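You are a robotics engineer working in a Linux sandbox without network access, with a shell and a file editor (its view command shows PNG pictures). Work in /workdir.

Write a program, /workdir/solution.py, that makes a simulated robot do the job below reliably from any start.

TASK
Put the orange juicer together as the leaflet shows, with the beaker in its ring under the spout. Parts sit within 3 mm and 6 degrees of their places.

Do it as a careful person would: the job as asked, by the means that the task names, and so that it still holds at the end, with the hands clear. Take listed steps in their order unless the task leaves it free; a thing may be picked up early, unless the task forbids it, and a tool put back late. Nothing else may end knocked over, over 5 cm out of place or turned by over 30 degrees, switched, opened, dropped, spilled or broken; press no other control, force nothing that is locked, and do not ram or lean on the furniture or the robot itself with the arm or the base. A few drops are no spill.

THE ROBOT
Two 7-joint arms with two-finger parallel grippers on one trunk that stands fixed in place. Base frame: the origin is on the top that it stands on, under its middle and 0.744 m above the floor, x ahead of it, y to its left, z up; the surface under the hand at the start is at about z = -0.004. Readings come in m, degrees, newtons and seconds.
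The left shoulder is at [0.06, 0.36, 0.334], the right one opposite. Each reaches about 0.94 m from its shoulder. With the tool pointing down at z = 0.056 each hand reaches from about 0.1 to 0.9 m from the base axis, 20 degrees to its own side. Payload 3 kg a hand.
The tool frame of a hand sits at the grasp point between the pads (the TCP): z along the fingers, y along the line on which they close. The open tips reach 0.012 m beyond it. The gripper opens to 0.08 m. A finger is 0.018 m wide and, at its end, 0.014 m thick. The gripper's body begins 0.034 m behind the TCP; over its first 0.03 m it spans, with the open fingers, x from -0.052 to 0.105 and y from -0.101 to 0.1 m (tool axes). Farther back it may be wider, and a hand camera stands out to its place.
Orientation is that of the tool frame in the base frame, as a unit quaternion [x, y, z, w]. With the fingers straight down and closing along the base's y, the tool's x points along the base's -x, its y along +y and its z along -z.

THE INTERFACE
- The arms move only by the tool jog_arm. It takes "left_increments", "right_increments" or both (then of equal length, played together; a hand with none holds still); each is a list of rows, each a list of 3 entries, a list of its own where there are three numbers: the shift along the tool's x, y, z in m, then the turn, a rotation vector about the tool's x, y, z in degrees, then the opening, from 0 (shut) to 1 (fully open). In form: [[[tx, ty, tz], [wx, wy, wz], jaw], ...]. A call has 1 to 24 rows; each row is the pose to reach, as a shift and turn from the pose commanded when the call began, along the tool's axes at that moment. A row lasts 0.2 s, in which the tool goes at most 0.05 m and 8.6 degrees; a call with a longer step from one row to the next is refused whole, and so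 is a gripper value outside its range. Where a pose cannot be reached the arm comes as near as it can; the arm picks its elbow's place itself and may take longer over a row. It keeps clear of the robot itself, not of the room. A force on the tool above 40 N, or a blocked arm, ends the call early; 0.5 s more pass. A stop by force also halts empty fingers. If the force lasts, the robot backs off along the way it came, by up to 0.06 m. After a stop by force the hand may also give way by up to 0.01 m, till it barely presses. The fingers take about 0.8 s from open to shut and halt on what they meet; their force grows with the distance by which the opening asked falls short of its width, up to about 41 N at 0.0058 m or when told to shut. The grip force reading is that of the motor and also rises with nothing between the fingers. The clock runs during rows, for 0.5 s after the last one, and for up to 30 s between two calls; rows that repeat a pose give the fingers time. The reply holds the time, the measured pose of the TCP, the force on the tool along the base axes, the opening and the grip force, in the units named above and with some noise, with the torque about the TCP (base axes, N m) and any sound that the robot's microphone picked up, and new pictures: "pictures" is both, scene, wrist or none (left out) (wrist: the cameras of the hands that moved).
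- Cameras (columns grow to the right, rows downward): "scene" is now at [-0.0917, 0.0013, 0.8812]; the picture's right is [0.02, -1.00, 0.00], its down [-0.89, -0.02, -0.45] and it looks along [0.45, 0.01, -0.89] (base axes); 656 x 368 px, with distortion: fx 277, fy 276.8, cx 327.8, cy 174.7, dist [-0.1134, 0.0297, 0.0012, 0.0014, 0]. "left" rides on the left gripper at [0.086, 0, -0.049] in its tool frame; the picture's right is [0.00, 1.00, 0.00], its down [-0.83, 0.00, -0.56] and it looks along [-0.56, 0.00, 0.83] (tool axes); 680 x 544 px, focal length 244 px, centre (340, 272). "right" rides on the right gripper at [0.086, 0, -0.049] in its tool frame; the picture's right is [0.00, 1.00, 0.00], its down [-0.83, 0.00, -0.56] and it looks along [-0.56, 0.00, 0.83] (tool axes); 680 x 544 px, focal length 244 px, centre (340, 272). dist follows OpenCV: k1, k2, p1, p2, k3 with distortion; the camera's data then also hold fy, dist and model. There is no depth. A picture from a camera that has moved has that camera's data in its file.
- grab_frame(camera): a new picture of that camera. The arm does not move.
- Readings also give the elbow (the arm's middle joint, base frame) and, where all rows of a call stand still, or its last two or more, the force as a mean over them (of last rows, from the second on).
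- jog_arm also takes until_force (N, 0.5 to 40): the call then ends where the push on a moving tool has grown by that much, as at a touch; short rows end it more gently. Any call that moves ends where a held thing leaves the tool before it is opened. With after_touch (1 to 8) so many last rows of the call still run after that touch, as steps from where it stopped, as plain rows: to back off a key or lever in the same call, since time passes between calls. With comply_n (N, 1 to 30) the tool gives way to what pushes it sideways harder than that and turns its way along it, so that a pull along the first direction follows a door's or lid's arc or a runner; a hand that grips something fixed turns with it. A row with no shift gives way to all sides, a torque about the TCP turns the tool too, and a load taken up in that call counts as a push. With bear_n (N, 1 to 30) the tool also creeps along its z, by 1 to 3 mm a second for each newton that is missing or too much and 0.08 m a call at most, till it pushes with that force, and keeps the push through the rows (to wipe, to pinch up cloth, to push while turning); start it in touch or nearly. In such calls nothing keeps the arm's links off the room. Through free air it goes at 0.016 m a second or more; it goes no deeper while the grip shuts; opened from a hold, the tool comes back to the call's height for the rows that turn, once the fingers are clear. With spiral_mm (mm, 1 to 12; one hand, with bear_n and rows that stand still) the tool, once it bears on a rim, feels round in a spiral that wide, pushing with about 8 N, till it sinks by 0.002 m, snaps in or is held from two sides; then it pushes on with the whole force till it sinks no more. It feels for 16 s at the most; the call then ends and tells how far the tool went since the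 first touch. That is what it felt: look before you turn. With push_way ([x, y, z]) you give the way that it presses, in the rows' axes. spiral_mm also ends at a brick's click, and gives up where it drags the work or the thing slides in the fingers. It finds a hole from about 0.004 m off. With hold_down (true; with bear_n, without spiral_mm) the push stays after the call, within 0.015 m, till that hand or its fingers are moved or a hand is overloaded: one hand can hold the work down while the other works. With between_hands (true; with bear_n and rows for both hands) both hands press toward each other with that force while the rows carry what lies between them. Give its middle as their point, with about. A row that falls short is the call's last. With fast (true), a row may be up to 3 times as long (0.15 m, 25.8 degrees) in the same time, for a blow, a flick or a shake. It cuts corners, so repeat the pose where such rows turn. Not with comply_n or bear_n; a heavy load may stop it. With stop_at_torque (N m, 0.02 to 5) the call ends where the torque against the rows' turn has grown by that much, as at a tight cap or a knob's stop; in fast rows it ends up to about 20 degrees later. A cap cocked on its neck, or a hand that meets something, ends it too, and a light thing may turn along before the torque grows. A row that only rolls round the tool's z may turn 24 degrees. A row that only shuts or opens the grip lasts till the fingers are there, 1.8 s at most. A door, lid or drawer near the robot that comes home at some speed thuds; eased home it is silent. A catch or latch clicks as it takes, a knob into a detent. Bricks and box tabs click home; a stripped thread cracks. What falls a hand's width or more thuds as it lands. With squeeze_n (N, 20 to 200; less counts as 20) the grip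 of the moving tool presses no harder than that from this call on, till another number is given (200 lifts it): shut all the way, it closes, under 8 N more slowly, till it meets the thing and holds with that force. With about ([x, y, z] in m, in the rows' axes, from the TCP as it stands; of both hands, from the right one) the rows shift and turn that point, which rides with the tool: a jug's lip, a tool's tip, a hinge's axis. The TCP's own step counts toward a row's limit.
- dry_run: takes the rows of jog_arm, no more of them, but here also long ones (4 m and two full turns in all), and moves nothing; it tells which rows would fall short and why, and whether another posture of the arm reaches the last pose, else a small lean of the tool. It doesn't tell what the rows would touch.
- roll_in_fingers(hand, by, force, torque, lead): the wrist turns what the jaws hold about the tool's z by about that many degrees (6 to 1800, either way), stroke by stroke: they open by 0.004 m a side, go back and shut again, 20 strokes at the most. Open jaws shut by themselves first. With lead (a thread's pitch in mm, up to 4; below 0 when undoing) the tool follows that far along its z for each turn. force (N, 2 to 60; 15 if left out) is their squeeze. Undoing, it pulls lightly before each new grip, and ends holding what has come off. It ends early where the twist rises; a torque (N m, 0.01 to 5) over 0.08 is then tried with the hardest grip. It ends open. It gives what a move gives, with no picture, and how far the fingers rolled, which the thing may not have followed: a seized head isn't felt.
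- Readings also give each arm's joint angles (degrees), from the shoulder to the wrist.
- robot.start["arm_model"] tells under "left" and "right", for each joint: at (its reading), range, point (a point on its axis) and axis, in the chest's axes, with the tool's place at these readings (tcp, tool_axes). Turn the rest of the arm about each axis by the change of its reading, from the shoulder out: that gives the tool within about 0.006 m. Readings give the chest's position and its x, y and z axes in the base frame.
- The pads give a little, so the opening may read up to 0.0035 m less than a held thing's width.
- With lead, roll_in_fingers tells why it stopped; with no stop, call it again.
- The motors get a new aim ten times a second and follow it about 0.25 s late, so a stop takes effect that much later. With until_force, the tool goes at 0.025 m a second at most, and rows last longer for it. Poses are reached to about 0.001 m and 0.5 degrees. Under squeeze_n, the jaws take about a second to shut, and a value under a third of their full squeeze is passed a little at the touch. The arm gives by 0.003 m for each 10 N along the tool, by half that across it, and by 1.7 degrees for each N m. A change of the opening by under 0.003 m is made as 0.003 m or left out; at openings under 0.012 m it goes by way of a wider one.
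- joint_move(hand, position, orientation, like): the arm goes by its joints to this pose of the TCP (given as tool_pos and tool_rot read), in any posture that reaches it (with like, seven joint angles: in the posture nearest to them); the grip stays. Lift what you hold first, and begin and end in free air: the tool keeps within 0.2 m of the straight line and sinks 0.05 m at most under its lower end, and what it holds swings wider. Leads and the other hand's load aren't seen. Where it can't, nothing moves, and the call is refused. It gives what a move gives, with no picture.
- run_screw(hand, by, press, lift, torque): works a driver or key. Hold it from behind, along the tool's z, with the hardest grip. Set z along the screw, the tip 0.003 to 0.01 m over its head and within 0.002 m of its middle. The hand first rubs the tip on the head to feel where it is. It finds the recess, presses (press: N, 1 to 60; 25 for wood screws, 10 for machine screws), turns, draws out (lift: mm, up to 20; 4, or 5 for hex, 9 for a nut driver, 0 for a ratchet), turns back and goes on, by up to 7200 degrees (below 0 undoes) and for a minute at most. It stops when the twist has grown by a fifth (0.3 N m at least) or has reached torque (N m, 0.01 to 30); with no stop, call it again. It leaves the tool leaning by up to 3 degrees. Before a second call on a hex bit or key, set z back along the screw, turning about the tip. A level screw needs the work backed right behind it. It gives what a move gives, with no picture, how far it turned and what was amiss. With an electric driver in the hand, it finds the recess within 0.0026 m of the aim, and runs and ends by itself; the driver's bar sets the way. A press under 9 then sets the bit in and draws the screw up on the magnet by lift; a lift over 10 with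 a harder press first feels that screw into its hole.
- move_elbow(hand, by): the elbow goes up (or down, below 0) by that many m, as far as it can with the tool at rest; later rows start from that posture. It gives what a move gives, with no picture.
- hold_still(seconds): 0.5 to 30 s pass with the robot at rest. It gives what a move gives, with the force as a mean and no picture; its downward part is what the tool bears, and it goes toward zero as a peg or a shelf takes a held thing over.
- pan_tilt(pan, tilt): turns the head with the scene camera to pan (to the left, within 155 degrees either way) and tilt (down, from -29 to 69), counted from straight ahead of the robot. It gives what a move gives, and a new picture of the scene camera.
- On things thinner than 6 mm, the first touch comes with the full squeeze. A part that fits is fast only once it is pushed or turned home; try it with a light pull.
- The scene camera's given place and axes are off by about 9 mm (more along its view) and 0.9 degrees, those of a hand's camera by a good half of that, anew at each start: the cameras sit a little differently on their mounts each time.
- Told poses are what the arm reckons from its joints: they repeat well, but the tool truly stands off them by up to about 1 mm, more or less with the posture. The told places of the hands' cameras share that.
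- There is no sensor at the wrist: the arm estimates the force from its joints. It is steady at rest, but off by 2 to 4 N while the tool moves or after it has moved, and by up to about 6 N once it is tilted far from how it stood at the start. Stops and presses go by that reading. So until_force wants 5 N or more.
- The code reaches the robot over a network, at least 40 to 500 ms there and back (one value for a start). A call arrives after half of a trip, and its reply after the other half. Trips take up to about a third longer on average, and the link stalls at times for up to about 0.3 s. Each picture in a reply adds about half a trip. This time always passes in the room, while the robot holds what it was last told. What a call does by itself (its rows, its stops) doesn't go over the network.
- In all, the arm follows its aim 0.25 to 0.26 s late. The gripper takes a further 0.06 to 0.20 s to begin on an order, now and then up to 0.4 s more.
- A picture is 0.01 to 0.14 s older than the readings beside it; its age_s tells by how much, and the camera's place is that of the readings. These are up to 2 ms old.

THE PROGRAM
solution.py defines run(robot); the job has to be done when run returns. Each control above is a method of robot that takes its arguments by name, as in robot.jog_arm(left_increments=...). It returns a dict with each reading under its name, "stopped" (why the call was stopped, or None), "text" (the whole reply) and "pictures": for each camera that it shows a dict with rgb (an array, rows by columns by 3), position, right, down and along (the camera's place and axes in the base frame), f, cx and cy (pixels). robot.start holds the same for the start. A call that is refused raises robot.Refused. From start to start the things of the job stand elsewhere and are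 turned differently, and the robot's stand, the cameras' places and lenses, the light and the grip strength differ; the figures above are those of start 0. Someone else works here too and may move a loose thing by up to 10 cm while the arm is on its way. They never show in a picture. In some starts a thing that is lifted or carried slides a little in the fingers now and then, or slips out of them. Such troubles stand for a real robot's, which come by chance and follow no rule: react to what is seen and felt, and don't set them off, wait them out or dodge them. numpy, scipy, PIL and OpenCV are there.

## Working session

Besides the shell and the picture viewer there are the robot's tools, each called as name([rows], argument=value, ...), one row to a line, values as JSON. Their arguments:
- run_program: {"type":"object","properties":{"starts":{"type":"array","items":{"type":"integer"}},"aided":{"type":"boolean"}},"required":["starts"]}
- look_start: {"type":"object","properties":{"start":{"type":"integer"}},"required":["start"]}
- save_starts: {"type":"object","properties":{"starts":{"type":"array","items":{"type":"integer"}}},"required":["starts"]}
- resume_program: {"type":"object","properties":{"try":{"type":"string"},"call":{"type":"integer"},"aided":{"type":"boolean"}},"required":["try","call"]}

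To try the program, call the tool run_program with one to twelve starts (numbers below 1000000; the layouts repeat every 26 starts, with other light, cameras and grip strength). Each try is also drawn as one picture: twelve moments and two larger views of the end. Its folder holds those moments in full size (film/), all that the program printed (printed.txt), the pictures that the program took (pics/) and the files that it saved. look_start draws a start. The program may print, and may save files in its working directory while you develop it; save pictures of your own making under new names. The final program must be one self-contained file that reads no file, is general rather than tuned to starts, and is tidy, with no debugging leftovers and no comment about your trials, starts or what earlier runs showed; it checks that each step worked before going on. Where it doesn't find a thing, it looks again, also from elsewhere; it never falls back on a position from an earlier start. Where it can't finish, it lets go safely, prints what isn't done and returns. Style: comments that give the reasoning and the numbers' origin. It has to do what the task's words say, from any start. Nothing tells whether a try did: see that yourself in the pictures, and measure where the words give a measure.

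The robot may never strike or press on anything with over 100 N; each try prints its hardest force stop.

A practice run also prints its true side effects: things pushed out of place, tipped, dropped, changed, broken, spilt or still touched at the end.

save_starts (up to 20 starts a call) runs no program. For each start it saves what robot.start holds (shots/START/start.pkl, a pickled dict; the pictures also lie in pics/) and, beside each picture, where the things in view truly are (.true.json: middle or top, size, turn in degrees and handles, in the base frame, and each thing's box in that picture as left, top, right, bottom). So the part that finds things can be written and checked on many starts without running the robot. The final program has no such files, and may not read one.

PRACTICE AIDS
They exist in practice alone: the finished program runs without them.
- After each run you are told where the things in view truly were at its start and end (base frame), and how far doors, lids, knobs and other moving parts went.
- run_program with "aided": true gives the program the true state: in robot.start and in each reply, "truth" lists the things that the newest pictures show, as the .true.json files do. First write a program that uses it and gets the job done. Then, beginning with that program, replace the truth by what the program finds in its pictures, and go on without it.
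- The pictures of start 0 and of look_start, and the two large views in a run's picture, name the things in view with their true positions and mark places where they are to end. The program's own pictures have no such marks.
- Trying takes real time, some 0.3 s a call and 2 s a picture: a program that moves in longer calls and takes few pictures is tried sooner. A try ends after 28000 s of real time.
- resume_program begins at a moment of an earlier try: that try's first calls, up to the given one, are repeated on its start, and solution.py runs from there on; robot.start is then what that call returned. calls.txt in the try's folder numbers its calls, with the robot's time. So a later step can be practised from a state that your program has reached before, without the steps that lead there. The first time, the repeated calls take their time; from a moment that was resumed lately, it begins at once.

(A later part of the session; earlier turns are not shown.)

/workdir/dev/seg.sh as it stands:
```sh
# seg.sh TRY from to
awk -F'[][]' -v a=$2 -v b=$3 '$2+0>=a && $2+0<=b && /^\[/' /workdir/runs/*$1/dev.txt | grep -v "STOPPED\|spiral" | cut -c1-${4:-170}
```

```bash
cd /workdir/dev && cat src/50_shapes.py src/55_parts.py src/60_vision.py
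```

```text
# ---------------------------------------------------------------------------
# Shapes: what a camera can see of a thing, as short pieces of edge between two faces
# ---------------------------------------------------------------------------
MM = 0.001
EDGE = np.dtype([("point", float, 3), ("along", float, 3), ("faces", float, (2, 3)),
                 ("crease", float), ("clear", bool), ("round", bool)])


@dataclass
class Shape:
    """Edge pieces, and the solids that hide what is behind them.

    A piece shows where one of its faces turns away from the camera, and with the weight
    of its crease where both are seen. The pieces marked round look the same at any yaw.
    """
    edges: np.ndarray
    profiles: list = field(default_factory=list)  # solids of revolution: (frame, rows of radius and z)
    hulls: list = field(default_factory=list)  # convex solids: the planes of their faces
    corners: list = field(default_factory=list)  # points round each solid of either kind

    def __add__(self, other):
        return Shape(np.concatenate([self.edges, other.edges]),
                     self.profiles + other.profiles, self.hulls + other.hulls, self.corners + other.corners)

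    def only(self, chosen):
        return Shape(self.edges[chosen], self.profiles, self.hulls, self.corners)

    def at(self, frame):
        """The same shape, set at a frame."""
        edges, axes = self.edges.copy(), frame[:3, :3]
        edges["point"] = placed(frame, edges["point"])
        edges["along"], edges["faces"] = edges["along"] @ axes.T, edges["faces"] @ axes.T
        edges["round"] &= np.hypot(*frame[:2, 3]) < 0.005 and tilt_of(frame) < 5
        return Shape(edges, [(frame @ own, profile) for own, profile in self.profiles],
                     [planes @ inverse(frame) for planes in self.hulls], [placed(frame, points) for points in self.corners])

    def hides(self, points, eye):
        """Which points a solid hides from the eye; both are in the shape's frame."""
        hidden = np.zeros(len(points), bool)
        with np.errstate(invalid="ignore", divide="ignore"):
            for planes in self.hulls:
                hidden |= crosses_hull(planes, points, eye - points)
            for frame, profile in self.profiles:
                hidden |= crosses_lathe(profile, placed(inverse(frame), points), (eye - points) @ frame[:3, :3])
        return hidden


def crosses_hull(planes, points, sights):
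    closing = sights @ planes[:, :3].T
    crossing = -(points @ planes[:, :3].T + planes[:, 3]) / closing
    return np.where(closing < 0, crossing, 0).max(1, initial=0) < np.where(closing >= 0, crossing, 1).min(1, initial=1)


def crosses_lathe(profile, points, sights):
    """Each stretch of the profile sweeps a cone; solve for the share of it where a line of sight hits."""
    (radius, z), (widening, rise) = profile[:-1].T, np.diff(profile, axis=0).T
    start, rate = (z - points[:, 2:]) / sights[:, 2:], rise / sights[:, 2:]
    pp, ps, ss = ((u[:, :2] * v[:, :2]).sum(1, keepdims=True)
                  for u, v in ((points, points), (points, sights), (sights, sights)))
    a = ss * rate ** 2 - widening ** 2
    b = rate * (ps + start * ss) - radius * widening
    c = pp + 2 * start * ps + start ** 2 * ss - radius ** 2
    share = (np.sqrt(b * b - a * c) * [[[1]], [[-1]]] - b) / a
    return ((np.abs(share - 0.5) <= 0.5) & (np.abs(start + share * rate - 0.5) < 0.5)).any((0, 2))


def pieces(starts, ends, faces=0.0, creases=1.0, step=5.3):
    """Straight edges in pieces no longer than the step. Without faces they show from every side."""
    whole = np.zeros(starts.shape[:-1], EDGE)
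    whole["point"], whole["along"], whole["faces"], whole["crease"] = starts, ends - starts, faces, creases
    counts = (np.linalg.norm(ends - starts, axis=-1).ravel() / step).astype(int) + 1
    edges = np.repeat(whole.ravel(), counts)
    edges["along"] *= MM / np.repeat(counts, counts)[:, None]
    edges["point"] = MM * edges["point"] + np.concatenate([np.arange(n) + 0.5 for n in counts])[:, None] * edges["along"]
    edges["clear"] = not np.any(faces)
    return edges


def loft(loops, creases, corner, step=8.0):
    """Edges of the skin over loops of points (loops, corners, 3) that run counterclockwise."""
    onward = np.roll(loops, -1, 1)
    normals = unit(np.cross(onward[1:] - loops[:-1], loops[1:] - onward[:-1]))
    return np.concatenate([
        pieces(loops[1:-1], onward[1:-1], np.stack([normals[:-1], normals[1:]], 2), np.array(creases)[1:-1, None], step),
        pieces(loops[:-1], loops[1:], np.stack([np.roll(normals, 1, 1), normals], 2),
               corner * (np.abs(normals[..., Z]) < 0.5))])


def polygon(sides, first=0.0):
    return rot(Z, first + np.arange(sides) * 360 / sides)[:, :2, X]


def lathe(profile, clear=False):
    """A solid of revolution. The profile's rows (radius, z, crease) run outward, up and inward."""
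    profile = np.array(profile, float)
    ring = polygon(60 if profile[:, 0].max() > 45 else 36 if profile[:, 0].max() > 18 else 24)
    ring = ring * 2 / (1 + np.cos(np.pi / len(ring)))  # corners and sides straddle the true circle
    loops = np.array([np.c_[radius * ring, np.full(len(ring), z)] for radius, z, _ in profile])
    edges = loft(loops, profile[:, 2], 0)
    edges["clear"], edges["round"] = clear, True
    if clear:
        return Shape(edges)
    return Shape(edges, profiles=[(np.eye(4), MM * profile[:, :2])], corners=[MM * loops[:, ::2].reshape(-1, 3)])


def block(outline, bottom, top, crease=0.6, corner=0.4):
    """An upright prism on a convex, counterclockwise outline."""
    outline = np.array(outline, float)
    middle = 0 * outline + outline.mean(0)
    loops = np.array([np.c_[loop, np.full(len(outline), z)]
                      for loop, z in ((middle, bottom), (outline, bottom), (outline, top), (middle, top))])
    return Shape(loft(loops, (0, 0, crease, 0), corner)) + solid(loops[1:3].reshape(-1, 3))


def solid(corners):
    """The convex hull of some corners, which only hides things."""
    corners = MM * np.array(corners, float)
    return Shape(np.zeros(0, EDGE), hulls=[np.unique(ConvexHull(corners).equations.round(9), axis=0)], corners=[corners])


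def rectangle(x0, x1, y0, y1):
    return [(x0, y0), (x1, y0), (x1, y1), (x0, y1)]


def hexagon(across_flats):
    return polygon(6, 30) * across_flats / np.sqrt(3)


def hex_bar(profile):
    """A convex hexagonal bar; the profile's rows are (width across the flats, z, crease)."""
    loops = np.array([np.c_[hexagon(width), np.full(6, z)] for width, z, _ in profile])
    return Shape(loft(loops, np.array(profile)[:, 2], 0.5, step=2.5)) + solid(loops.reshape(-1, 3))


def mirrored(half):
    """A counterclockwise outline from its half at positive x."""
    return half + [(-x, y) for x, y in half[::-1]]


def lines(*ends, step=5.3):
    return Shape(pieces(*np.array(ends, float).swapaxes(0, 1), step=step))


def loop(outline, z):
    corners = [(x, y, z) for x, y in outline]
    return lines(*zip(corners, corners[1:] + corners[:1]))


# Sizes in mm, fitted to calibrated pictures. Each part stands on z = 0, round its own axis;
# the base's ring and fork and the bowl's spout lie toward -y.
RING = pose((0, -109 * MM, 0))
BOARD = pose((0, -0.0963, 0.005), rot(X, -30))
SHAPES = {
    "base": (lathe([(65, 10.3, 0), (64.1, 10.3, 0.5), (58.4, 91.6, 0), (57.9, 91.6, 0.6), (57.9, 99.4, 0.6), (55, 100.5, 0),
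                    (0, 100.5, 0)])
             + lathe([(15, 100.5, 0), (13.7, 100.5, 0.4), (13.7, 116, 0.5), (0, 116, 0)])
             + loop(hexagon(11.9), 116.1)
             + lathe([(32, 10.3, 0), (31.1, 10.3, 1), (31.1, 15.4, 0.2), (27.2, 15.4, 0.2), (27.2, 10.3, 1), (0, 10.3, 0)]).at(RING)
             + block(mirrored([(22.1, -145.7), (35.3, -139.7), (44, -128.4), (65.8, -40.1),
                               (65.8, 40.9), (56.5, 57.3), (40.5, 65.9)]), 2.5, 10.3, 0.4, 0)
             + solid([(x, y, z) for x in (-17, 17) for y in (-78, -58) for z in (90, 104)])),
    "beaker": lathe([(0, 0, 0), (26, 0.8, 0.6), (29.1, 75, 1), (26.1, 75, 1), (23.2, 4.1, 1), (0, 4.1, 0)], clear=True),
    "spindle": hex_bar([(0, 0, 0), (10.6, 0, 1), (12, 2.5, 0.2), (12, 67.5, 0.2), (10.6, 70, 1), (0, 70, 0)]),
    "holder": block(rectangle(-29.9, 29.9, -29.9, 29.9), 0, 23.4),
    "bowl": (lathe([(0, 0, 0), (54.3, 0, 0), (67.9, 9.6, 0), (68.1, 44.8, 1), (64.9, 44.8, 1), (64.8, 11.1, 0.5),
                    (58.1, 3.7, 0.5), (18, 3.7, 0), (18, 21.2, 0.6), (15.5, 21.2, 0.8), (15.5, 0, 0)])
             + block(rectangle(-9.4, -6.8, -99, -57), 0, 11.1, 1, 0) + block(rectangle(6.8, 9.4, -99, -57), 0, 11.1, 1, 0)
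             + solid([(x, y, z) for x in (-8, 8) for y in (-99, -57) for z in (0, 3.5)])),
    "strainer": lathe([(0, 0, 0), (63, 0.9, 0), (62.9, 11.2, 0.6), (60, 11.2, 0.6), (60, 4.3, 0.3), (15.9, 4.3, 0.3),
                       (15.9, 15.5, 0.6), (7.4, 15.5, 0.8), (7.4, 0, 0)]),
    "lemon cone": lathe([(0, 0, 0), (27, 0, 0), (27, 2.9, 0.4), (21, 2.9, 0.3), (20.8, 12, 0), (18.4, 22, 0),
                         (13.3, 32, 0), (6.3, 40, 0), (0, 42.8, 0)]),
    "orange cone": lathe([(0, 40, 0), (19, 19, 0), (21.5, 0, 0.8), (28.8, 0, 0.4), (28.9, 12, 0), (25.7, 25, 0),
                          (19.8, 38, 0), (8.5, 50, 0), (0, 54, 0)]),
    "cover": (lathe([(0, 0, 0), (63.2, 0, 0.3), (63.2, 8.5, 0.6), (68.7, 8.5, 1), (62.8, 11.8, 0), (55.8, 48.4, 0),
                     (39.9, 65.2, 0.3), (0, 65.2, 0)], clear=True)
              + lathe([(0, 66.3, 0), (8.9, 66.3, 0), (8.9, 73.6, 0), (12.6, 73.6, 0), (12.8, 75, 0), (12.8, 86.6, 0), (11.9, 88, 0.3), (0, 88, 0)])),
    # The leaflet's board leans back by 30 degrees; its border and the lines between its panels show.
    "leaflet": (lines(*[((u, 0, 0), (u, 0, 300)) for u in (-210, 210)], *[((-210, 0, v), (210, 0, v)) for v in (0, 300)],
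                      *[((u, 0, 8), (u, 0, 269)) for u in (-201, -121, -41, 41, 121, 201)], step=10)
                + solid([(u, depth, v) for u in (-208, 208) for depth in (1, 4) for v in (2, 298)])).at(BOARD),
}
# The borders of a finger's rubber tip, and the whole finger as a solid; y points away from the pad.
FINGER = (lines(((8.7, 2, 9.8), (8.7, 7, 9.8)), ((8.7, 9.4, 7), (8.7, 9.5, -5)),
                ((7, 7.7, -6), (-7, 7.7, -6)), ((-8.7, 1.5, -5.3), (-8.7, 5.5, -5.3)), step=1.3)
          + solid([(x, y, z) for x in (-8.3, 8.3) for y in (-1, 14) for z in (-5, 8.5)])
          + solid([(x, y, z) for x in (-9, 9) for y, z in ((10.5, -7), (15, -7), (14, -40), (29, -40))]))


# ---------------------------------------------------------------------------
# Seeing: shapes are searched for, and then fitted to, the edges in calibrated pictures
# ---------------------------------------------------------------------------
@dataclass
class Body:
    shape: Shape
    frame: np.ndarray


def sampled(image, pixels):
    """The image's values at pixel positions (rows, columns, 2)."""
    return cv2.remap(image, pixels.astype(np.float32, copy=False), None, cv2.INTER_LINEAR)


class View:
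    """A picture of a hand's camera. The arm's mount corrects where the camera is said to be."""
    PALM_ROW = 470  # the gripper's body may cover the picture below this row

    def __init__(self, arm, picture):
        self.arm, self.tool = arm, arm.tool
        axes = Rotation.from_matrix(np.array([picture[key] for key in ("right", "down", "along")]).T)
        self.told = pose(picture["position"], axes.as_matrix())
        self.focal = float(picture["f"])
        self.centre = np.float32([picture["cx"], picture["cy"]]) - 0.5  # counted from the first pixel's middle
        self.image = cv2.GaussianBlur(picture["rgb"].astype(np.float32), (0, 0), 0.7)
        self.fingers = [Body(FINGER, self.tool @ upright(0, 0, 0, turn) @ pose((0, arm.width / 2, 0)))
                        for turn in (0, 180)]
        self.foreground = list(self.fingers)  # and what they hold
        across, down = (cv2.Scharr(self.image, -1, *order, scale=1 / 32) for order in ((1, 0), (0, 1)))
        energy = (across ** 2 + down ** 2).sum(2)
        self.grain = max(float(np.sqrt(np.median(energy))), 0.7)
        # Each edge's direction as a vector at twice its angle; it has length 1 at any edge well above the grain.
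        self.directions = (np.dstack([(across ** 2 - down ** 2).sum(2), 2 * (across * down).sum(2)])
                           / (energy + (2.5 * self.grain) ** 2)[..., None])
        self.open = np.zeros(energy.shape, np.uint8)
        self.open[3:self.PALM_ROW, 3:-3] = 1

    @property
    def frame(self):
        return self.told @ self.arm.mount

    def pixels(self, local):
        """Where points given in the camera's axes lie in the picture."""
        return local[..., :2] * (self.focal / np.maximum(local[..., 2:], 0.01)) + self.centre

    def shows(self, pixels):
        column, row = np.clip(pixels.round().astype(int), 0, np.array(self.open.shape[::-1]) - 1).T
        return self.open[row, column] > 0

    def unexplained(self, bodies):
        """The same view with the edges of some bodies blanked out, which leaves what else lies on them."""
        view = copy(self)
        view.open = self.open.copy()
        for body in bodies:
            local, normals, _ = self.outline(body, bodies)
            half = normals @ [[0, 1], [-1, 0]] * 0.003 * self.focal / local[:, 2:]
            strokes = self.pixels(local)[:, None] + np.stack([-half, half], 1)
            cv2.polylines(view.open, strokes.round().astype(np.int32), False, 0, 3)
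        return view

    def without(self, bodies):
        """The same view with the foreground and some bodies blanked out, which leaves the rest of the table."""
        view = copy(self)
        view.open, view.foreground = self.open.copy(), []
        for body in list(bodies) + self.foreground:
            for corners in body.shape.corners:
                pixels = self.pixels(placed(inverse(self.frame) @ body.frame, corners))
                cv2.fillConvexPoly(view.open, cv2.convexHull(pixels.round().astype(np.int32)), 0)
        view.open = cv2.erode(view.open, np.ones((5, 5), np.uint8))
        return view

    def outline(self, body, others=()):
        """The visible edge pieces of a body: their points in the camera's axes, their normals
        in the picture, and weights that grow with their lengths there."""
        edges, camera = body.shape.edges, self.frame
        to_camera = inverse(camera) @ body.frame
        eye = inverse(to_camera)[:3, 3]
        front = (np.einsum("nkj,nj->nk", edges["faces"], eye - edges["point"]) > 0).sum(1)
        weight = np.where(front == 1, np.where(edges["clear"], np.maximum(edges["crease"], 0.5), 1),
                          edges["crease"] * ((front == 2) | edges["clear"]))
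        edges, weight = edges[weight > 0], weight[weight > 0]
        local = placed(to_camera, edges["point"])
        along = self.pixels(local + edges["along"] @ to_camera[:3, :3].T) - self.pixels(local)
        seen = np.flatnonzero(local[:, Z] > 0.03)
        lifted = edges["point"] + 0.0006 * unit(edges["faces"].sum(1))  # clear of the edge's own solid
        for other in [body] + [other for other in others if other is not body]:
            to_other = inverse(other.frame) @ body.frame
            seen = seen[~other.shape.hides(placed(to_other, lifted[seen]), placed(to_other, eye))]
        weight = weight * np.minimum(np.linalg.norm(along, axis=1), 8)
        return local[seen], unit(along[seen] @ [[0, 1], [-1, 0]]), weight[seen]

    def nearest_edges(self, pixels, normals, reach):
        """How far along its normal an edge lies from each pixel, and how sure (0 to 1) that is.

        All edges within about the reach have a say, the nearer and clearer ones more.
        """
        steps = 0.5 * np.arange(-int(5 * reach) - 3, int(5 * reach) + 4)
        line = pixels[:, None] + steps[:, None] * normals[:, None]
        aside = 1.2 * normals[:, None] @ [[0, 1], [-1, 0]]
        left, middle, right = (sampled(self.image, line + k * aside) for k in (-1, 0, 1))
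        colours = (left + middle + right) / 3
        slope = np.linalg.norm(colours[:, 2:] - colours[:, :-2], axis=2)
        askew = np.linalg.norm(left - right, axis=2)[:, 2:-2] / 2.4
        before, here, after = slope[:, :-2], slope[:, 1:-1], slope[:, 2:]
        offsets = steps[2:-2] + np.clip(0.25 * (before - after) / np.minimum(before - 2 * here + after, -1e-6), -0.3, 0.3)
        clearness = (here > before) * (here >= after) * here ** 2 / (here ** 2 + (3 * self.grain) ** 2 + (2.5 * askew) ** 2)
        says = clearness ** 2 * np.exp(-0.5 * (offsets / reach) ** 2)
        return (says * offsets).sum(1) / (says.sum(1) + 1e-9), says.max(1)

    def equations(self, body, others, reach):
        """Weighted rows (slopes by a twist of the camera's axes, miss in pixels) for a body's edges."""
        local, normals, weight = self.outline(body, list(others) + self.foreground)
        inside = self.shows(self.pixels(local))
        local, normals, weight = local[inside], normals[inside], weight[inside]
        if not len(local):
            return np.zeros((0, 6)), np.zeros(0), np.zeros(2)
        miss, sure = self.nearest_edges(self.pixels(local), normals, reach)
        slope = np.c_[normals, -(normals * local[:, :2]).sum(1) / local[:, Z]] * self.focal / local[:, 2:]
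        # Neighbouring pieces share their errors: 6 pixels of edge count as one measurement.
        root = np.sqrt(weight / 6 * sure) / reach
        return np.c_[slope, np.cross(local, slope)] * root[:, None], miss * root, np.array([weight @ sure, weight.sum()])


def twist_change(frame):
    """The matrix that turns a twist along a frame's own axes into one along its parent's."""
    axes = frame[:3, :3]
    return np.block([[axes, np.cross(frame[:3, 3], axes.T).T], [np.zeros((3, 3)), axes]])


def leeway(aside, up, lean, turn):
    """Standard deviations of a twist, from metres and degrees."""
    return np.array([aside, aside, up, *np.radians([lean, lean, turn])])


MOUNT_ERROR = leeway(0.0035, 0.006, 0.4, 0.4)  # from the data sheet; z is along the view
REACHES = (2.5, 2.0, 1.5, 1.5, 1.0, 1.0, 0.7, 0.7, 0.7)  # pixels, from one round of a fit to the next
SCAN_SAMPLES = 64  # points along an outline


def fit(views, shape, frame, others, pivot, sigmas):
    """Move a shape onto the edges in the views, by a twist of the pivot that stays within the sigmas.

    Returns the share of the outline that lies right on edges, and the new frame. The share tells near
    misses apart better than a scan's score does; under 200 pixels of outline, it is discounted by half.
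    """
    now, offset = pivot, inverse(pivot) @ frame
    for reach in REACHES:
        normal, pull, tally = np.diag(sigmas ** -2.0), -twist_between(pivot, now) / sigmas ** 2, 0
        for view in views:
            slopes, miss, found = view.equations(Body(shape, now @ offset), others, reach)
            slopes = slopes @ twist_change(inverse(view.frame) @ now)
            normal, pull, tally = normal + slopes.T @ slopes, pull + slopes.T @ miss, tally + found
        now = nudged(now, np.linalg.solve(normal, pull))
    return tally[0] / (tally[1] + 200), now @ offset


def calibrate(arm, views, bodies, reaches):
    """Fit the camera's mount, the table's height and the bodies' places on it, all at once.

    Views from all round tell the mount's turn and its shift across the tool; the finger tips
    tell its shift along the tool.
    """
    prior = np.concatenate([MOUNT_ERROR, [0.01], np.tile([0.05, 0.05, 0.5], len(bodies))]) ** -2.0
    for reach in reaches:
        normal, pull = np.diag(prior), np.zeros(len(prior))
        pull[:6] = -twist_between(np.eye(4), arm.mount) * prior[:6]
        for view in views:
            for k, body in enumerate(bodies + view.fingers):
                slopes, miss, _ = view.equations(body, bodies, reach)
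                rows = np.zeros((len(miss), len(prior)))
                rows[:, :6] = -slopes
                if k < len(bodies):
                    own = slopes @ twist_change(inverse(view.frame) @ body.frame)
                    rows[:, [7 + 3 * k, 8 + 3 * k, 6, 9 + 3 * k]] = own[:, [0, 1, 2, 5]]
                normal, pull = normal + rows.T @ rows, pull + rows.T @ miss
        step = np.linalg.solve(normal, pull)
        arm.mount = nudged(arm.mount, step[:6])
        for body, (x, y, turn) in zip(bodies, step[7:].reshape(-1, 3)):
            body.frame = body.frame @ upright(x, y, step[6], np.degrees(turn))


def scan(views, shape, frames, shifts, others=(), blur=1.5, doubt=1):
    """Scores (frames, shifts), from 0 to about 1, of how well the views show the shape so placed.

    The outline is worked out once for each frame, so the shifts have to be a few centimetres at most.
    The more doubt, the more a place loses where little of the outline can be seen.
    """
    total, seen = np.zeros((2, len(frames), len(shifts)))
    for view in views:
        directions = cv2.GaussianBlur(view.directions * view.open[..., None], (0, 0), blur) * float(np.hypot(1, blur / 1.5))
        moves = (shifts @ view.frame[:3, :3]).astype(np.float32)
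        for k, frame in enumerate(frames):
            local, normals, weight = view.outline(Body(shape, frame), list(others) + view.foreground)
            if len(local) < 3:
                continue
            chosen = np.searchsorted(np.cumsum(weight), (np.arange(SCAN_SAMPLES) + 0.5) / SCAN_SAMPLES * weight.sum())
            pixels = view.pixels(local[chosen].astype(np.float32) + moves[:, None])
            wanted = np.c_[normals[:, 0] ** 2 - normals[:, 1] ** 2, 2 * normals.prod(1)][chosen]
            share = np.sqrt(weight.sum()) / SCAN_SAMPLES
            total[k] += share * (sampled(directions, pixels).reshape(len(shifts), -1) @ np.float32(wanted.ravel()))
            seen[k] += share * sampled(view.open, pixels).sum(1)
    return total / (seen + 2 + doubt * len(views))


def score_at(views, shape, frame, others=()):
    return scan(views, shape, [frame], np.zeros((1, 3)), others, blur=1)[0, 0]


def grid(half, step, heights=(0.0,)):
    """Shifts over a square."""
    line = step * np.arange(-round(half / step), round(half / step) + 1)
    return np.stack(np.meshgrid(line, line, heights), -1).reshape(-1, 3)


def cube(half, step):
    return grid(half, step, np.unique(grid(half, step)))


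def best(pairs):
    """The (score, frame) pair with the highest score."""
    return max(pairs, key=lambda pair: pair[0])


def best_places(views, shape, frames, shifts, others=(), count=1, free=None, **options):
    """The best few (score, frame) pairs of a scan, at least 0.015 m apart and where free allows."""
    scores = scan(views, shape, frames, shifts, others, **options)
    places = np.array(frames)[:, None, :3, 3] + shifts
    if free:
        scores[~free(places)] = -1
    found = []
    for _ in range(count):
        k, i = np.unravel_index(scores.argmax(), scores.shape)
        found.append((scores[k, i], shifted(frames[k], shifts[i])))
        scores[np.linalg.norm(places - places[k, i], axis=2) < 0.015] = -1
    return found


def best_place(*arguments, **options):
    return best_places(*arguments, **options)[0][1]


def mount_from_fingers(views):
    """A first guess of a camera's mount: the shift that brings the finger tips onto their edges."""
    shifts = grid(0.0096, 0.0008, np.arange(-0.016, 0.016, 0.0012))
    scores = sum(scan([view], FINGER, [finger.frame for finger in view.fingers], shifts @ view.frame[:3, :3].T).sum(0)
                 for view in views)
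    return pose(-shifts[scores.argmax()])
```

run_program(starts=[130,131,132,133,134,135,136,137,138,139,140,141], aided=true)

```text
start 130: the program ran to its end; ended at 409 s after 272 calls; force stops 0; side effects: none; picture: runs/029_start130/film.png
truly, at the start (base frame, m): juicer base middle [0.372, 0.024, 0.054], turned 88.0 degrees; juice beaker middle [0.39, -0.131, 0.034], turned 159.0 degrees; drive spindle middle [0.316, 0.195, 0.036], turned -61.0 degrees; juicer bowl middle [0.376, 0.386, 0.019], turned -148.0 degrees; pulp strainer middle [0.195, -0.236, 0.004], turned -36.0 degrees; lemon cone middle [0.207, 0.285, 0.018], turned 84.0 degrees; orange cone middle [0.167, 0.168, 0.023], turned -88.0 degrees; dust cover middle [0.472, -0.28, 0.04], turned -16.0 degrees; leaflet middle [0.612, 0.338, 0.129], turned -88.0 degrees; spindle holder middle [0.316, 0.195, 0.008], turned -61.0 degrees
truly, at the end (base frame, m): juicer base middle [0.372, 0.024, 0.054], turned 88.0 degrees; juice beaker middle [0.442, 0.022, 0.044], turned 171.0 degrees; drive spindle middle [0.332, 0.025, 0.131], turned -93.0 degrees; juicer bowl middle [0.348, 0.023, 0.119], turned 88.0 degrees; pulp strainer middle [0.332, 0.024, 0.126], turned -47.0 degrees; lemon cone middle [0.333, 0.025, 0.156], turned 147.0 degrees; orange cone middle [0.333, 0.024, 0.164], turned -157.0 degrees; dust cover middle [0.333, 0.024, 0.178], turned 28.0 degrees
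The beaker is in its place.
The spindle is in its place.
The bowl is in its place.
The strainer is in its place.
The lemon cone is in its place.
The orange cone is in its place.
The cover is in its place.
The juicer is put together.

start 131: the program ran to its end; ended at 400 s after 269 calls; force stops 0; side effects: none; picture: runs/029_start131/film.png
truly, at the start (base frame, m): juicer base middle [0.534, 0.061, 0.051], turned 92.0 degrees; juice beaker middle [0.295, 0.071, 0.03], turned -64.0 degrees; drive spindle middle [0.304, 0.188, 0.033], turned -56.0 degrees; juicer bowl middle [0.278, 0.435, 0.015], turned -137.0 degrees; pulp strainer middle [0.119, -0.165, 0.001], turned -168.0 degrees; lemon cone middle [0.441, 0.188, 0.014], turned -11.0 degrees; orange cone middle [0.321, -0.158, 0.02], turned -26.0 degrees; dust cover middle [0.546, -0.199, 0.037], turned -172.0 degrees; leaflet middle [0.578, 0.475, 0.126], turned -92.0 degrees; spindle holder middle [0.304, 0.188, 0.005], turned -56.0 degrees
truly, at the end (base frame, m): juicer base middle [0.534, 0.061, 0.051], turned 92.0 degrees; juice beaker middle [0.604, 0.065, 0.04], turned -69.0 degrees; juicer bowl middle [0.51, 0.06, 0.115], turned 93.0 degrees; pulp strainer middle [0.495, 0.059, 0.123], turned 178.0 degrees; orange cone middle [0.494, 0.059, 0.161], turned 0.0 degrees; dust cover middle [0.495, 0.06, 0.175], turned -23.0 degrees
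The beaker is in its place.
The spindle is in its place.
The bowl is in its place.
The strainer is in its place.
The lemon cone is in its place.
The orange cone is in its place.
The cover is in its place.
The juicer is put together.

start 132: the program ran to its end; ended at 472 s after 290 calls; force stops 0; side effects: none; picture: runs/029_start132/film.png
truly, at the start (base frame, m): juicer base middle [0.328, 0.091, 0.049], turned -84.0 degrees; juice beaker middle [0.138, 0.058, 0.028], turned 127.0 degrees; drive spindle middle [0.282, 0.223, 0.031], turned -101.0 degrees; juicer bowl middle [0.265, 0.419, 0.013], turned 119.0 degrees; pulp strainer middle [0.208, -0.184, -0.001], turned -90.0 degrees; lemon cone middle [0.412, 0.237, 0.012], turned -6.0 degrees; orange cone middle [0.265, -0.056, 0.018], turned -44.0 degrees; dust cover middle [0.502, -0.131, 0.035], turned -120.0 degrees; leaflet middle [0.598, 0.38, 0.124], turned -87.0 degrees; spindle holder middle [0.282, 0.223, 0.003], turned -101.0 degrees
truly, at the end (base frame, m): juicer base middle [0.328, 0.091, 0.049], turned -84.0 degrees; juice beaker middle [0.259, 0.085, 0.038], turned -97.0 degrees; juicer bowl middle [0.353, 0.094, 0.113], turned -85.0 degrees; pulp strainer middle [0.368, 0.095, 0.121], turned -20.0 degrees; orange cone middle [0.369, 0.095, 0.159], turned -54.0 degrees; dust cover middle [0.368, 0.096, 0.173], turned -135.0 degrees
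The beaker is in its place.
The spindle is in its place.
The bowl is in its place.
The strainer is in its place.
The lemon cone is in its place.
The orange cone is in its place.
The cover is in its place.
The juicer is put together.

start 133: the program ran to its end; ended at 637 s after 320 calls; force stops 0; side effects: none; picture: runs/029_start133/film.png
truly, at the start (base frame, m): juicer base middle [0.346, 0.163, 0.056], turned -109.0 degrees; juice beaker middle [0.52, -0.123, 0.036], turned -132.0 degrees; drive spindle middle [0.157, 0.244, 0.038], turned -67.0 degrees; juicer bowl middle [0.326, 0.526, 0.021], turned -18.0 degrees; pulp strainer middle [0.184, -0.228, 0.006], turned -109.0 degrees; lemon cone middle [0.289, 0.318, 0.02], turned -82.0 degrees; orange cone middle [0.538, 0.024, 0.025], turned 29.0 degrees; dust cover middle [0.376, -0.074, 0.042], turned -176.0 degrees; leaflet middle [0.602, 0.411, 0.131], turned -90.0 degrees
truly, at the end (base frame, m): juicer base middle [0.346, 0.163, 0.056], turned -109.0 degrees; juice beaker middle [0.282, 0.187, 0.046], turned 52.0 degrees; juicer bowl middle [0.37, 0.155, 0.121], turned -110.0 degrees; pulp strainer middle [0.384, 0.15, 0.128], turned -39.0 degrees; orange cone middle [0.386, 0.15, 0.166], turned 19.0 degrees; dust cover middle [0.385, 0.15, 0.18], turned -149.0 degrees
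The beaker is in its place.
Trying again: the right hand did not arrive: out of reach.
The spindle is in its place.
The bowl is in its place.
The strainer is in its place.
The lemon cone is in its place.
The orange cone is in its place.
The cover is in its place.
The juicer is put together.

start 134: the program ran to its end; ended at 546 s after 299 calls; force stops 0; side effects: none; picture: runs/029_start134/film.png
truly, at the start (base frame, m): juicer base middle [0.399, 0.016, 0.056], turned 13.0 degrees; juice beaker middle [0.19, -0.175, 0.036], turned 64.0 degrees; drive spindle middle [0.176, 0.112, 0.038], turned -109.0 degrees; juicer bowl middle [0.344, 0.317, 0.021], turned -129.0 degrees; pulp strainer middle [0.284, -0.349, 0.006], turned -90.0 degrees; lemon cone middle [0.089, 0.208, 0.02], turned -39.0 degrees; orange cone middle [0.561, -0.053, 0.025], turned -12.0 degrees; dust cover middle [0.541, -0.348, 0.042], turned -92.0 degrees; leaflet middle [0.571, 0.286, 0.131], turned -85.0 degrees
truly, at the end (base frame, m): juicer base middle [0.399, 0.016, 0.056], turned 13.0 degrees; juice beaker middle [0.416, -0.052, 0.046], turned -105.0 degrees; drive spindle middle [0.39, 0.055, 0.133], turned -107.0 degrees; juicer bowl middle [0.376, 0.06, 0.121], turned -111.0 degrees; pulp strainer middle [0.391, 0.055, 0.128], turned 32.0 degrees; lemon cone middle [0.39, 0.055, 0.158], turned -47.0 degrees; orange cone middle [0.391, 0.056, 0.166], turned -17.0 degrees; dust cover middle [0.39, 0.055, 0.18], turned -43.0 degrees
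The beaker is in its place.
The spindle is in its place.
The bowl is in its place.
The strainer is in its place.
The lemon cone is in its place.
The orange cone is in its place.
The cover is in its place.
The juicer is put together.

start 135: the program ran to its end; ended at 499 s after 302 calls; force stops 0; side effects: none; picture: runs/029_start135/film.png
truly, at the start (base frame, m): juicer base middle [0.426, 0.055, 0.052], turned 175.0 degrees; juice beaker middle [0.231, -0.002, 0.032], turned 100.0 degrees; drive spindle middle [0.301, 0.106, 0.034], turned -60.0 degrees; juicer bowl middle [0.36, 0.36, 0.017], turned -124.0 degrees; pulp strainer middle [0.223, -0.135, 0.002], turned 167.0 degrees; lemon cone middle [0.192, 0.177, 0.016], turned 30.0 degrees; orange cone middle [0.211, -0.282, 0.021], turned 53.0 degrees; dust cover middle [0.531, -0.192, 0.038], turned -12.0 degrees; leaflet middle [0.623, 0.285, 0.127], turned -92.0 degrees
truly, at the end (base frame, m): juicer base middle [0.426, 0.055, 0.052], turned 175.0 degrees; juice beaker middle [0.433, 0.123, 0.042], turned 80.0 degrees; juicer bowl middle [0.425, 0.03, 0.117], turned 174.0 degrees; pulp strainer middle [0.423, 0.015, 0.124], turned -133.0 degrees; lemon cone middle [0.423, 0.014, 0.154], turned -123.0 degrees; orange cone middle [0.423, 0.013, 0.162], turned 84.0 degrees; dust cover middle [0.423, 0.015, 0.176], turned -90.0 degrees
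The beaker is in its place.
The spindle is in its place.
The bowl is in its place.
The strainer is in its place.
The lemon cone is in its place.
The orange cone is in its place.
The cover is in its place.
The juicer is put together.

start 136: the program ran to its end; ended at 690 s after 274 calls; force stops 0; side effects: none; picture: runs/029_start136/film.png
truly, at the start (base frame, m): juicer base middle [0.33, 0.075, 0.056], turned 55.0 degrees; juice beaker middle [0.535, 0.071, 0.035], turned 76.0 degrees; drive spindle middle [0.348, 0.298, 0.038], turned -105.0 degrees; juicer bowl middle [0.27, 0.454, 0.02], turned -107.0 degrees; pulp strainer middle [0.173, -0.178, 0.006], turned -42.0 degrees; lemon cone middle [0.217, 0.287, 0.019], turned 66.0 degrees; orange cone middle [0.405, -0.127, 0.025], turned 106.0 degrees; dust cover middle [0.549, -0.264, 0.042], turned 123.0 degrees; leaflet middle [0.566, 0.417, 0.13], turned -84.0 degrees; spindle holder middle [0.348, 0.298, 0.01], turned -105.0 degrees
truly, at the end (base frame, m): juicer base middle [0.33, 0.075, 0.056], turned 55.0 degrees; juice beaker middle [0.386, 0.036, 0.045], turned -96.0 degrees; drive spindle middle [0.701, -0.078, 0.004], turned 91.0 degrees; juicer bowl middle [0.27, 0.454, 0.02], turned -107.0 degrees; pulp strainer middle [0.173, -0.178, 0.006], turned -42.0 degrees; lemon cone middle [0.217, 0.287, 0.019], turned 66.0 degrees; orange cone middle [0.405, -0.127, 0.025], turned 106.0 degrees; dust cover middle [0.549, -0.264, 0.042], turned 123.0 degrees
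The beaker is in its place.
Trying again: the spindle slipped out of the fingers.
Trying again: the spindle is not where it was.
Trying again: the spindle slipped out of the fingers.
Not done, since the spindle is nowhere to be seen. Still to be fitted: spindle, bowl, strainer, lemon cone, orange cone, cover.

start 137: the program ran to its end; ended at 510 s after 335 calls; force stops 0; side effects: none; picture: runs/029_start137/film.png
truly, at the start (base frame, m): juicer base middle [0.339, 0.055, 0.049], turned -124.0 degrees; juice beaker middle [0.424, 0.234, 0.029], turned 167.0 degrees; drive spindle middle [0.16, 0.192, 0.031], turned -106.0 degrees; juicer bowl middle [0.234, 0.473, 0.014], turned -115.0 degrees; pulp strainer middle [0.297, -0.3, -0.001], turned 36.0 degrees; lemon cone middle [0.124, 0.081, 0.013], turned 82.0 degrees; orange cone middle [0.162, -0.015, 0.018], turned 73.0 degrees; dust cover middle [0.575, -0.166, 0.035], turned -180.0 degrees; leaflet middle [0.58, 0.35, 0.124], turned -89.0 degrees
truly, at the end (base frame, m): juicer base middle [0.339, 0.055, 0.049], turned -124.0 degrees; juice beaker middle [0.283, 0.093, 0.039], turned -70.0 degrees; juicer bowl middle [0.361, 0.041, 0.114], turned -122.0 degrees; pulp strainer middle [0.374, 0.032, 0.121], turned -120.0 degrees; orange cone middle [0.374, 0.032, 0.159], turned 161.0 degrees; dust cover middle [0.374, 0.033, 0.173], turned 179.0 degrees
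The beaker is in its place.
The spindle is in its place.
The bowl is in its place.
The strainer is in its place.
The lemon cone stays 0.029 m over its seat.
The lemon cone is in its place.
The orange cone is in its place.
The cover is in its place.
The juicer is put together.

start 138: the program ran to its end; ended at 983 s after 514 calls; force stops 0; side effects: none; picture: runs/029_start138/film.png
truly, at the start (base frame, m): juicer base middle [0.543, 0.014, 0.05], turned 89.0 degrees; juice beaker middle [0.188, -0.04, 0.03], turned -32.0 degrees; drive spindle middle [0.254, 0.089, 0.032], turned -122.0 degrees; juicer bowl middle [0.309, 0.391, 0.015], turned 118.0 degrees; pulp strainer middle [0.057, -0.191, 0.0], turned 175.0 degrees; lemon cone middle [0.258, 0.189, 0.014], turned -178.0 degrees; orange cone middle [0.405, -0.288, 0.019], turned -5.0 degrees; dust cover middle [0.389, -0.161, 0.036], turned -89.0 degrees; leaflet middle [0.616, 0.308, 0.125], turned -96.0 degrees; spindle holder middle [0.254, 0.089, 0.004], turned -122.0 degrees
truly, at the end (base frame, m): juicer base middle [0.448, 0.013, 0.05], turned 93.0 degrees; juice beaker middle [0.518, 0.017, 0.04], turned -126.0 degrees; drive spindle middle [0.408, 0.011, 0.127], turned -87.0 degrees; juicer bowl middle [0.423, 0.011, 0.115], turned 93.0 degrees; pulp strainer middle [0.408, 0.011, 0.122], turned 28.0 degrees; lemon cone middle [0.408, 0.011, 0.152], turned -89.0 degrees; orange cone middle [0.408, 0.011, 0.16], turned 34.0 degrees; dust cover middle [0.408, 0.011, 0.174], turned -52.0 degrees
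The beaker is in its place.
The spindle is in its place.
The bowl stays 0.007 m over its seat.
The bowl stays 0.005 m over its seat.
The bowl stays 0.005 m over its seat.
Trying again: the bowl does not go in.
The bowl is in its place.
Trying again: the strainer slipped out of the fingers.
The strainer is in its place.
The lemon cone is in its place.
The orange cone is in its place.
The cover is in its place.
The juicer is put together.

start 139: the program ran to its end; ended at 701 s after 382 calls; force stops 0; side effects: none; picture: runs/029_start139/film.png
truly, at the start (base frame, m): juicer base middle [0.203, 0.174, 0.05], turned -91.0 degrees; juice beaker middle [0.438, 0.105, 0.03], turned -18.0 degrees; drive spindle middle [0.222, 0.337, 0.032], turned -95.0 degrees; juicer bowl middle [0.341, 0.395, 0.015], turned 3.0 degrees; pulp strainer middle [0.152, -0.2, 0.0], turned 4.0 degrees; orange cone middle [0.473, 0.013, 0.019], turned 50.0 degrees; dust cover middle [0.418, -0.236, 0.036], turned -87.0 degrees; leaflet middle [0.563, 0.448, 0.125], turned -87.0 degrees; spindle holder middle [0.222, 0.337, 0.004], turned -95.0 degrees
truly, at the end (base frame, m): juicer base middle [0.203, 0.174, 0.05], turned -91.0 degrees; juice beaker middle [0.134, 0.176, 0.04], turned 114.0 degrees; juicer bowl middle [0.227, 0.174, 0.115], turned -92.0 degrees; pulp strainer middle [0.244, 0.174, 0.122], turned 172.0 degrees; lemon cone middle [0.244, 0.174, 0.152], turned -91.0 degrees; orange cone middle [0.244, 0.175, 0.16], turned 18.0 degrees; dust cover middle [0.243, 0.175, 0.174], turned -32.0 degrees
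Trying again: the beaker slipped out of the fingers.
Trying again: the beaker slipped out of the fingers.
The beaker is in its place.
The spindle is in its place.
The bowl is in its place.
The strainer is in its place.
The lemon cone is in its place.
The orange cone is in its place.
The cover is in its place.
The juicer is put together.

start 140: the program ran to its end; ended at 639 s after 365 calls; force stops 0; side effects: none; picture: runs/029_start140/film.png
truly, at the start (base frame, m): juicer base middle [0.353, 0.009, 0.058], turned -78.0 degrees; juice beaker middle [0.167, -0.134, 0.037], turned 173.0 degrees; drive spindle middle [0.167, 0.097, 0.04], turned -70.0 degrees; juicer bowl middle [0.288, 0.318, 0.022], turned -63.0 degrees; pulp strainer middle [0.264, -0.362, 0.008], turned 113.0 degrees; lemon cone middle [0.023, 0.169, 0.021], turned 24.0 degrees; orange cone middle [0.489, -0.129, 0.027], turned -3.0 degrees; dust cover middle [0.505, -0.33, 0.044], turned -26.0 degrees; leaflet middle [0.571, 0.223, 0.132], turned -83.0 degrees
truly, at the end (base frame, m): juicer base middle [0.353, 0.009, 0.058], turned -78.0 degrees; juice beaker middle [0.285, -0.005, 0.047], turned -100.0 degrees; drive spindle middle [0.392, 0.017, 0.135], turned -137.0 degrees; juicer bowl middle [0.376, 0.014, 0.122], turned -79.0 degrees; pulp strainer middle [0.392, 0.017, 0.13], turned 157.0 degrees; orange cone middle [0.393, 0.017, 0.168], turned 21.0 degrees; dust cover middle [0.392, 0.017, 0.182], turned 17.0 degrees
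The beaker is in its place.
The spindle is in its place.
Trying again: the bowl slipped out of the fingers.
The bowl is in its place.
The strainer is in its place.
The lemon cone is in its place.
The orange cone is in its place.
The cover is in its place.
The juicer is put together.

start 141: the program ran to its end; ended at 471 s after 315 calls; force stops 0; side effects: none; picture: runs/029_start141/film.png
truly, at the start (base frame, m): juicer base middle [0.303, -0.089, 0.051], turned -89.0 degrees; juice beaker middle [0.398, -0.251, 0.03], turned 24.0 degrees; drive spindle middle [0.215, 0.048, 0.033], turned -76.0 degrees; juicer bowl middle [0.276, 0.308, 0.015], turned -109.0 degrees; pulp strainer middle [0.259, -0.395, 0.001], turned -171.0 degrees; lemon cone middle [0.316, 0.055, 0.014], turned -23.0 degrees; orange cone middle [0.566, 0.013, 0.02], turned -60.0 degrees; dust cover middle [0.608, -0.259, 0.037], turned -128.0 degrees; leaflet middle [0.591, 0.288, 0.125], turned -88.0 degrees
truly, at the end (base frame, m): juicer base middle [0.303, -0.089, 0.051], turned -89.0 degrees; juice beaker middle [0.234, -0.09, 0.04], turned 59.0 degrees; juicer bowl middle [0.328, -0.089, 0.115], turned -88.0 degrees; pulp strainer middle [0.344, -0.089, 0.123], turned -127.0 degrees; orange cone middle [0.344, -0.089, 0.161], turned -106.0 degrees; dust cover middle [0.343, -0.089, 0.175], turned -129.0 degrees
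The beaker is in its place.
The spindle is in its place.
The bowl is in its place.
The strainer is in its place.
The lemon cone is in its place.
The orange cone is in its place.
The cover is in its place.
The juicer is put together.
```

```bash
cd /workdir/dev && ls ../runs/029_start134 ../runs/029_start134/pics | head -70 | tr '\n' ' '; echo; head -14 ../runs/029_start134/dev.txt | cut -c1-200; grep -n "bowl" ../runs/029_start134/dev.txt | cut -c1-200
```

```text
../runs/029_start134: calls.txt dev.txt film film.png log.pkl pics printed.txt solution.py  ../runs/029_start134/pics: 000_left.json 000_left.png 000_right.json 000_right.png 000_scene.json 000_scene.png 010_left.json 010_left.png 014_left.json 014_left.png 017_left.json 017_left.png 021_left.json 021_left.png 034_right.json 034_right.png 038_right.json 038_right.png 042_right.json 042_right.png 045_right.json 045_right.png 058_left.json 058_left.png 062_left.json 062_left.png 065_left.json 065_left.png 071_left.json 071_left.png 077_left.json 077_left.png 081_left.json 081_left.png 088_left.json 088_left.png 100_right.json 100_right.png 104_right.json 104_right.png 107_right.json 107_right.png 113_right.json 113_right.png 118_right.json 118_right.png 121_right.json 121_right.png 128_right.json 128_right.png 134_right.json 134_right.png 137_right.json 137_right.png 144_right.json 144_right.png 147_right.json 147_right.png 150_right.json 
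[21]    travel left True 4 [-130.   -8.    0.  132.    0.   56.    0.]
[36] discover 8 -1.88 
      base err [-0.8 -0.3  0.1] yaw 0.5 
      leaflet err [-1.   0.   0.3] yaw 0.0 
      bowl err [-0.5 -0.3  0.1] yaw 2.5 
      strainer err [-1.1 -0.1  0.1] 
      cover err [-1.   0.1  0.1] 
      orange cone err [-1.3  0.1  0.1] 
      lemon cone err [-2.9  1.3  0.1] 
      holder err [-0.6  0.3  0.1] yaw 0.3 
      beaker err [-0.6  0.3  0.1] 
      spindle err [-0.6  0.3  0.1] yaw 0.3 [array([ 0.1, -5.3, 10.1,  0.2, -0.2, -0.2]), array([-0.3, -3.3, -0.9, -0.4,  0. ,  0.1])]
[36] PLAN beaker 1.86 ('left', 0, True) cpu 1 t 63.20
[36] PLAN spindle 1.17 ('right', 0, True) cpu 0 t 63.20
5:      bowl err [-0.5 -0.3  0.1] yaw 2.5 
15:[36] PLAN bowl 1.83 ('right', 0, True) cpu 1 t 63.20
35:[71] PLAN bowl 1.83 ('right', 0, True) cpu 1 t 156.80
48:[106] PLAN bowl 1.83 ('right', 0, True) cpu 1 t 218.00
49:[111]    follow bowl 1 True [0.75] moved 0.3 err [-0.8 -0.2  0.1] yaw 1.7
50:[114]    follow bowl 1 True [0.01, 0.67, 0.24, 0.14] moved 68.5 err [-1.4 -0.3  0.1] yaw 125.9
51:[115] PLAN bowl 2.67 ('right', 0, True) cpu 1 t 234.70
52:[120]    follow bowl 1 True [0.67, 0.71, 0.18, 0.51] moved 0.9 err [-1.1 -1.2  0.1] yaw 123.8
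53:[123]    follow bowl 1 True [0.62, 0.69, 0.18, 0.26] moved 0.3 err [-0.8 -1.2  0.1] yaw 123.6
54:[126]    follow bowl 1 True [0.58, 0.59, 0.29, 0.22] moved 0.9 err [-0.1 -1.2  0.1] yaw 121.6
62:[145] SEATED? bowl True level 0.77 free 0.57 score 0.72 [-0.  -0.1 -0. ] t0 [-0.1  0.2 -0.5] t0 err [-1.  -0.2  0.4] yaw 124.4
63:[145] >>> The bowl is in its place.
```

```bash
cd /workdir/dev && sh seg.sh 029_start136 70 280 200 | grep -v "PLAN [bslco][oter][wrmav]"
```

```text
[70]    follow base 1 True [0.67, 0.67, 0.14, 0.67] moved 0.7 err [0.5 0.7 0.1] yaw -0.3
[70] SEATED? beaker True level 0.65 free 0.52 score 0.72 [ 0.2 -0.1 -0. ] t0 [-0.6  0.3 -1.1] t0 err [ 0.8 -0.2  0.4]
[70] >>> The beaker is in its place.
[70] PLAN spindle 2.16 ('right', 0, True) cpu 0 t 152.10
[70] PLAN spindle 2.16 ('right', 0, True) cpu 0 t 152.10
[75]    travel left True 5 [-130.   -8.    0.  132.    0.   56.    0.]
[90]    square 11.80 11.80 err [-0.6  0.4  0.1] yaw 0.8
[95] >>> Trying again: the spindle slipped out of the fingers.
[100]    travel right True 4 [-130.   -8.    0.  132.    0.   56.    0.]
[114]    follow base 4 True [0.76] moved 1.5 err [-0.7  1.6  0.1] yaw -0.3
[114] HUNT spindle 4 score 0.53 share 0.35 [343.5 210.8   4.1] cerr [ -1.    1.5 -11.9] tilt 90/69 level True
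[114] RESCUE left pitch -10 -10 skew 0 at [-7.9 -0.  25.9] w 13.86 end 90.00
[114] PLAN spindle 14.06 ('left', 80, False) cpu 2 t 246.20
[120]    follow spindle 1 False [0.28] moved 0.0 cerr [ -1.    1.5 -11.9] tilt 90/69
[121] >>> Trying again: the spindle is not where it was.
[136]    follow base 4 True [0.78] moved 0.1 err [-0.6  1.7  0.1] yaw -0.4
[136] HUNT spindle 4 score 0.62 share 0.40 [343.  211.9   2.8] cerr [-0.1  0.7 -1.1] tilt 70/69 level False
[136] RESCUE left pitch 30 -40 skew 0 at [-5.6 -0.  37.1] w 13.86 end 0.26
[136] PLAN spindle 5.62 ('left', -40, False) cpu 1 t 313.60
[142]    follow spindle 1 True [0.61] moved 0.8 cerr [ 0.5 -0.3 -0.6] tilt 68/69
[145]    follow spindle 1 True [0.64] moved 0.2 cerr [ 0.6 -0.2 -0.8] tilt 68/69
[148]    follow spindle 1 True [0.62] moved 0.1 cerr [ 0.5 -0.1  0.2] tilt 68/69
[156] >>> Trying again: the spindle slipped out of the fingers.
[170]    follow base 4 True [0.79] moved 0.9 err [0.2 1.4 0.1] yaw -0.3
[170] HUNT spindle 4 score 0.60 share 0.48 [735.2 -77.1   4.1] cerr [-0.8  0.5  0.1] tilt 90/90 level True
[189] HUNT spindle 4 score 0.59 share 0.28 [735.6  45.3   1.7] cerr [ 33.  158.2  -2.8] tilt 91/90 level False
[197]    travel left True 4 [ 62.  19. -37. 103.  23.  60. 105.]
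[209] HUNT spindle 4 score 0.66 share 0.52 [735.6 -76.3   4.1] cerr [-0.4  0.9  0.1] tilt 90/90 level True
[213]    travel left True 4 [-130.   -8.    0.  132.    0.   56.    0.]
[229] HUNT spindle 4 score 0.64 share 0.27 [738.3  46.1  -6. ] cerr [ 31.9 156.6   1.6] tilt 71/90 level False
[237]    travel left True 4 [ 72.  28. -47.  94.  33.  65. 105.]
[251] HUNT spindle 4 score 0.65 share 0.51 [735.6 -76.5   4.1] cerr [-0.4  0.9  0.1] tilt 90/90 level True
[255]    travel left True 4 [-130.   -8.    0.  132.    0.   56.    0.]
[271] HUNT spindle 4 score 0.59 share 0.29 [736.1  44.3   0.5] cerr [ 33.4 157.2  -3.8] tilt 90/90 level False
[271] >>> Not done, since the spindle is nowhere to be seen. Still to be fitted: spindle, bowl, strainer, lemon cone, orange cone, cover.
[274] END cpu 217.76
```

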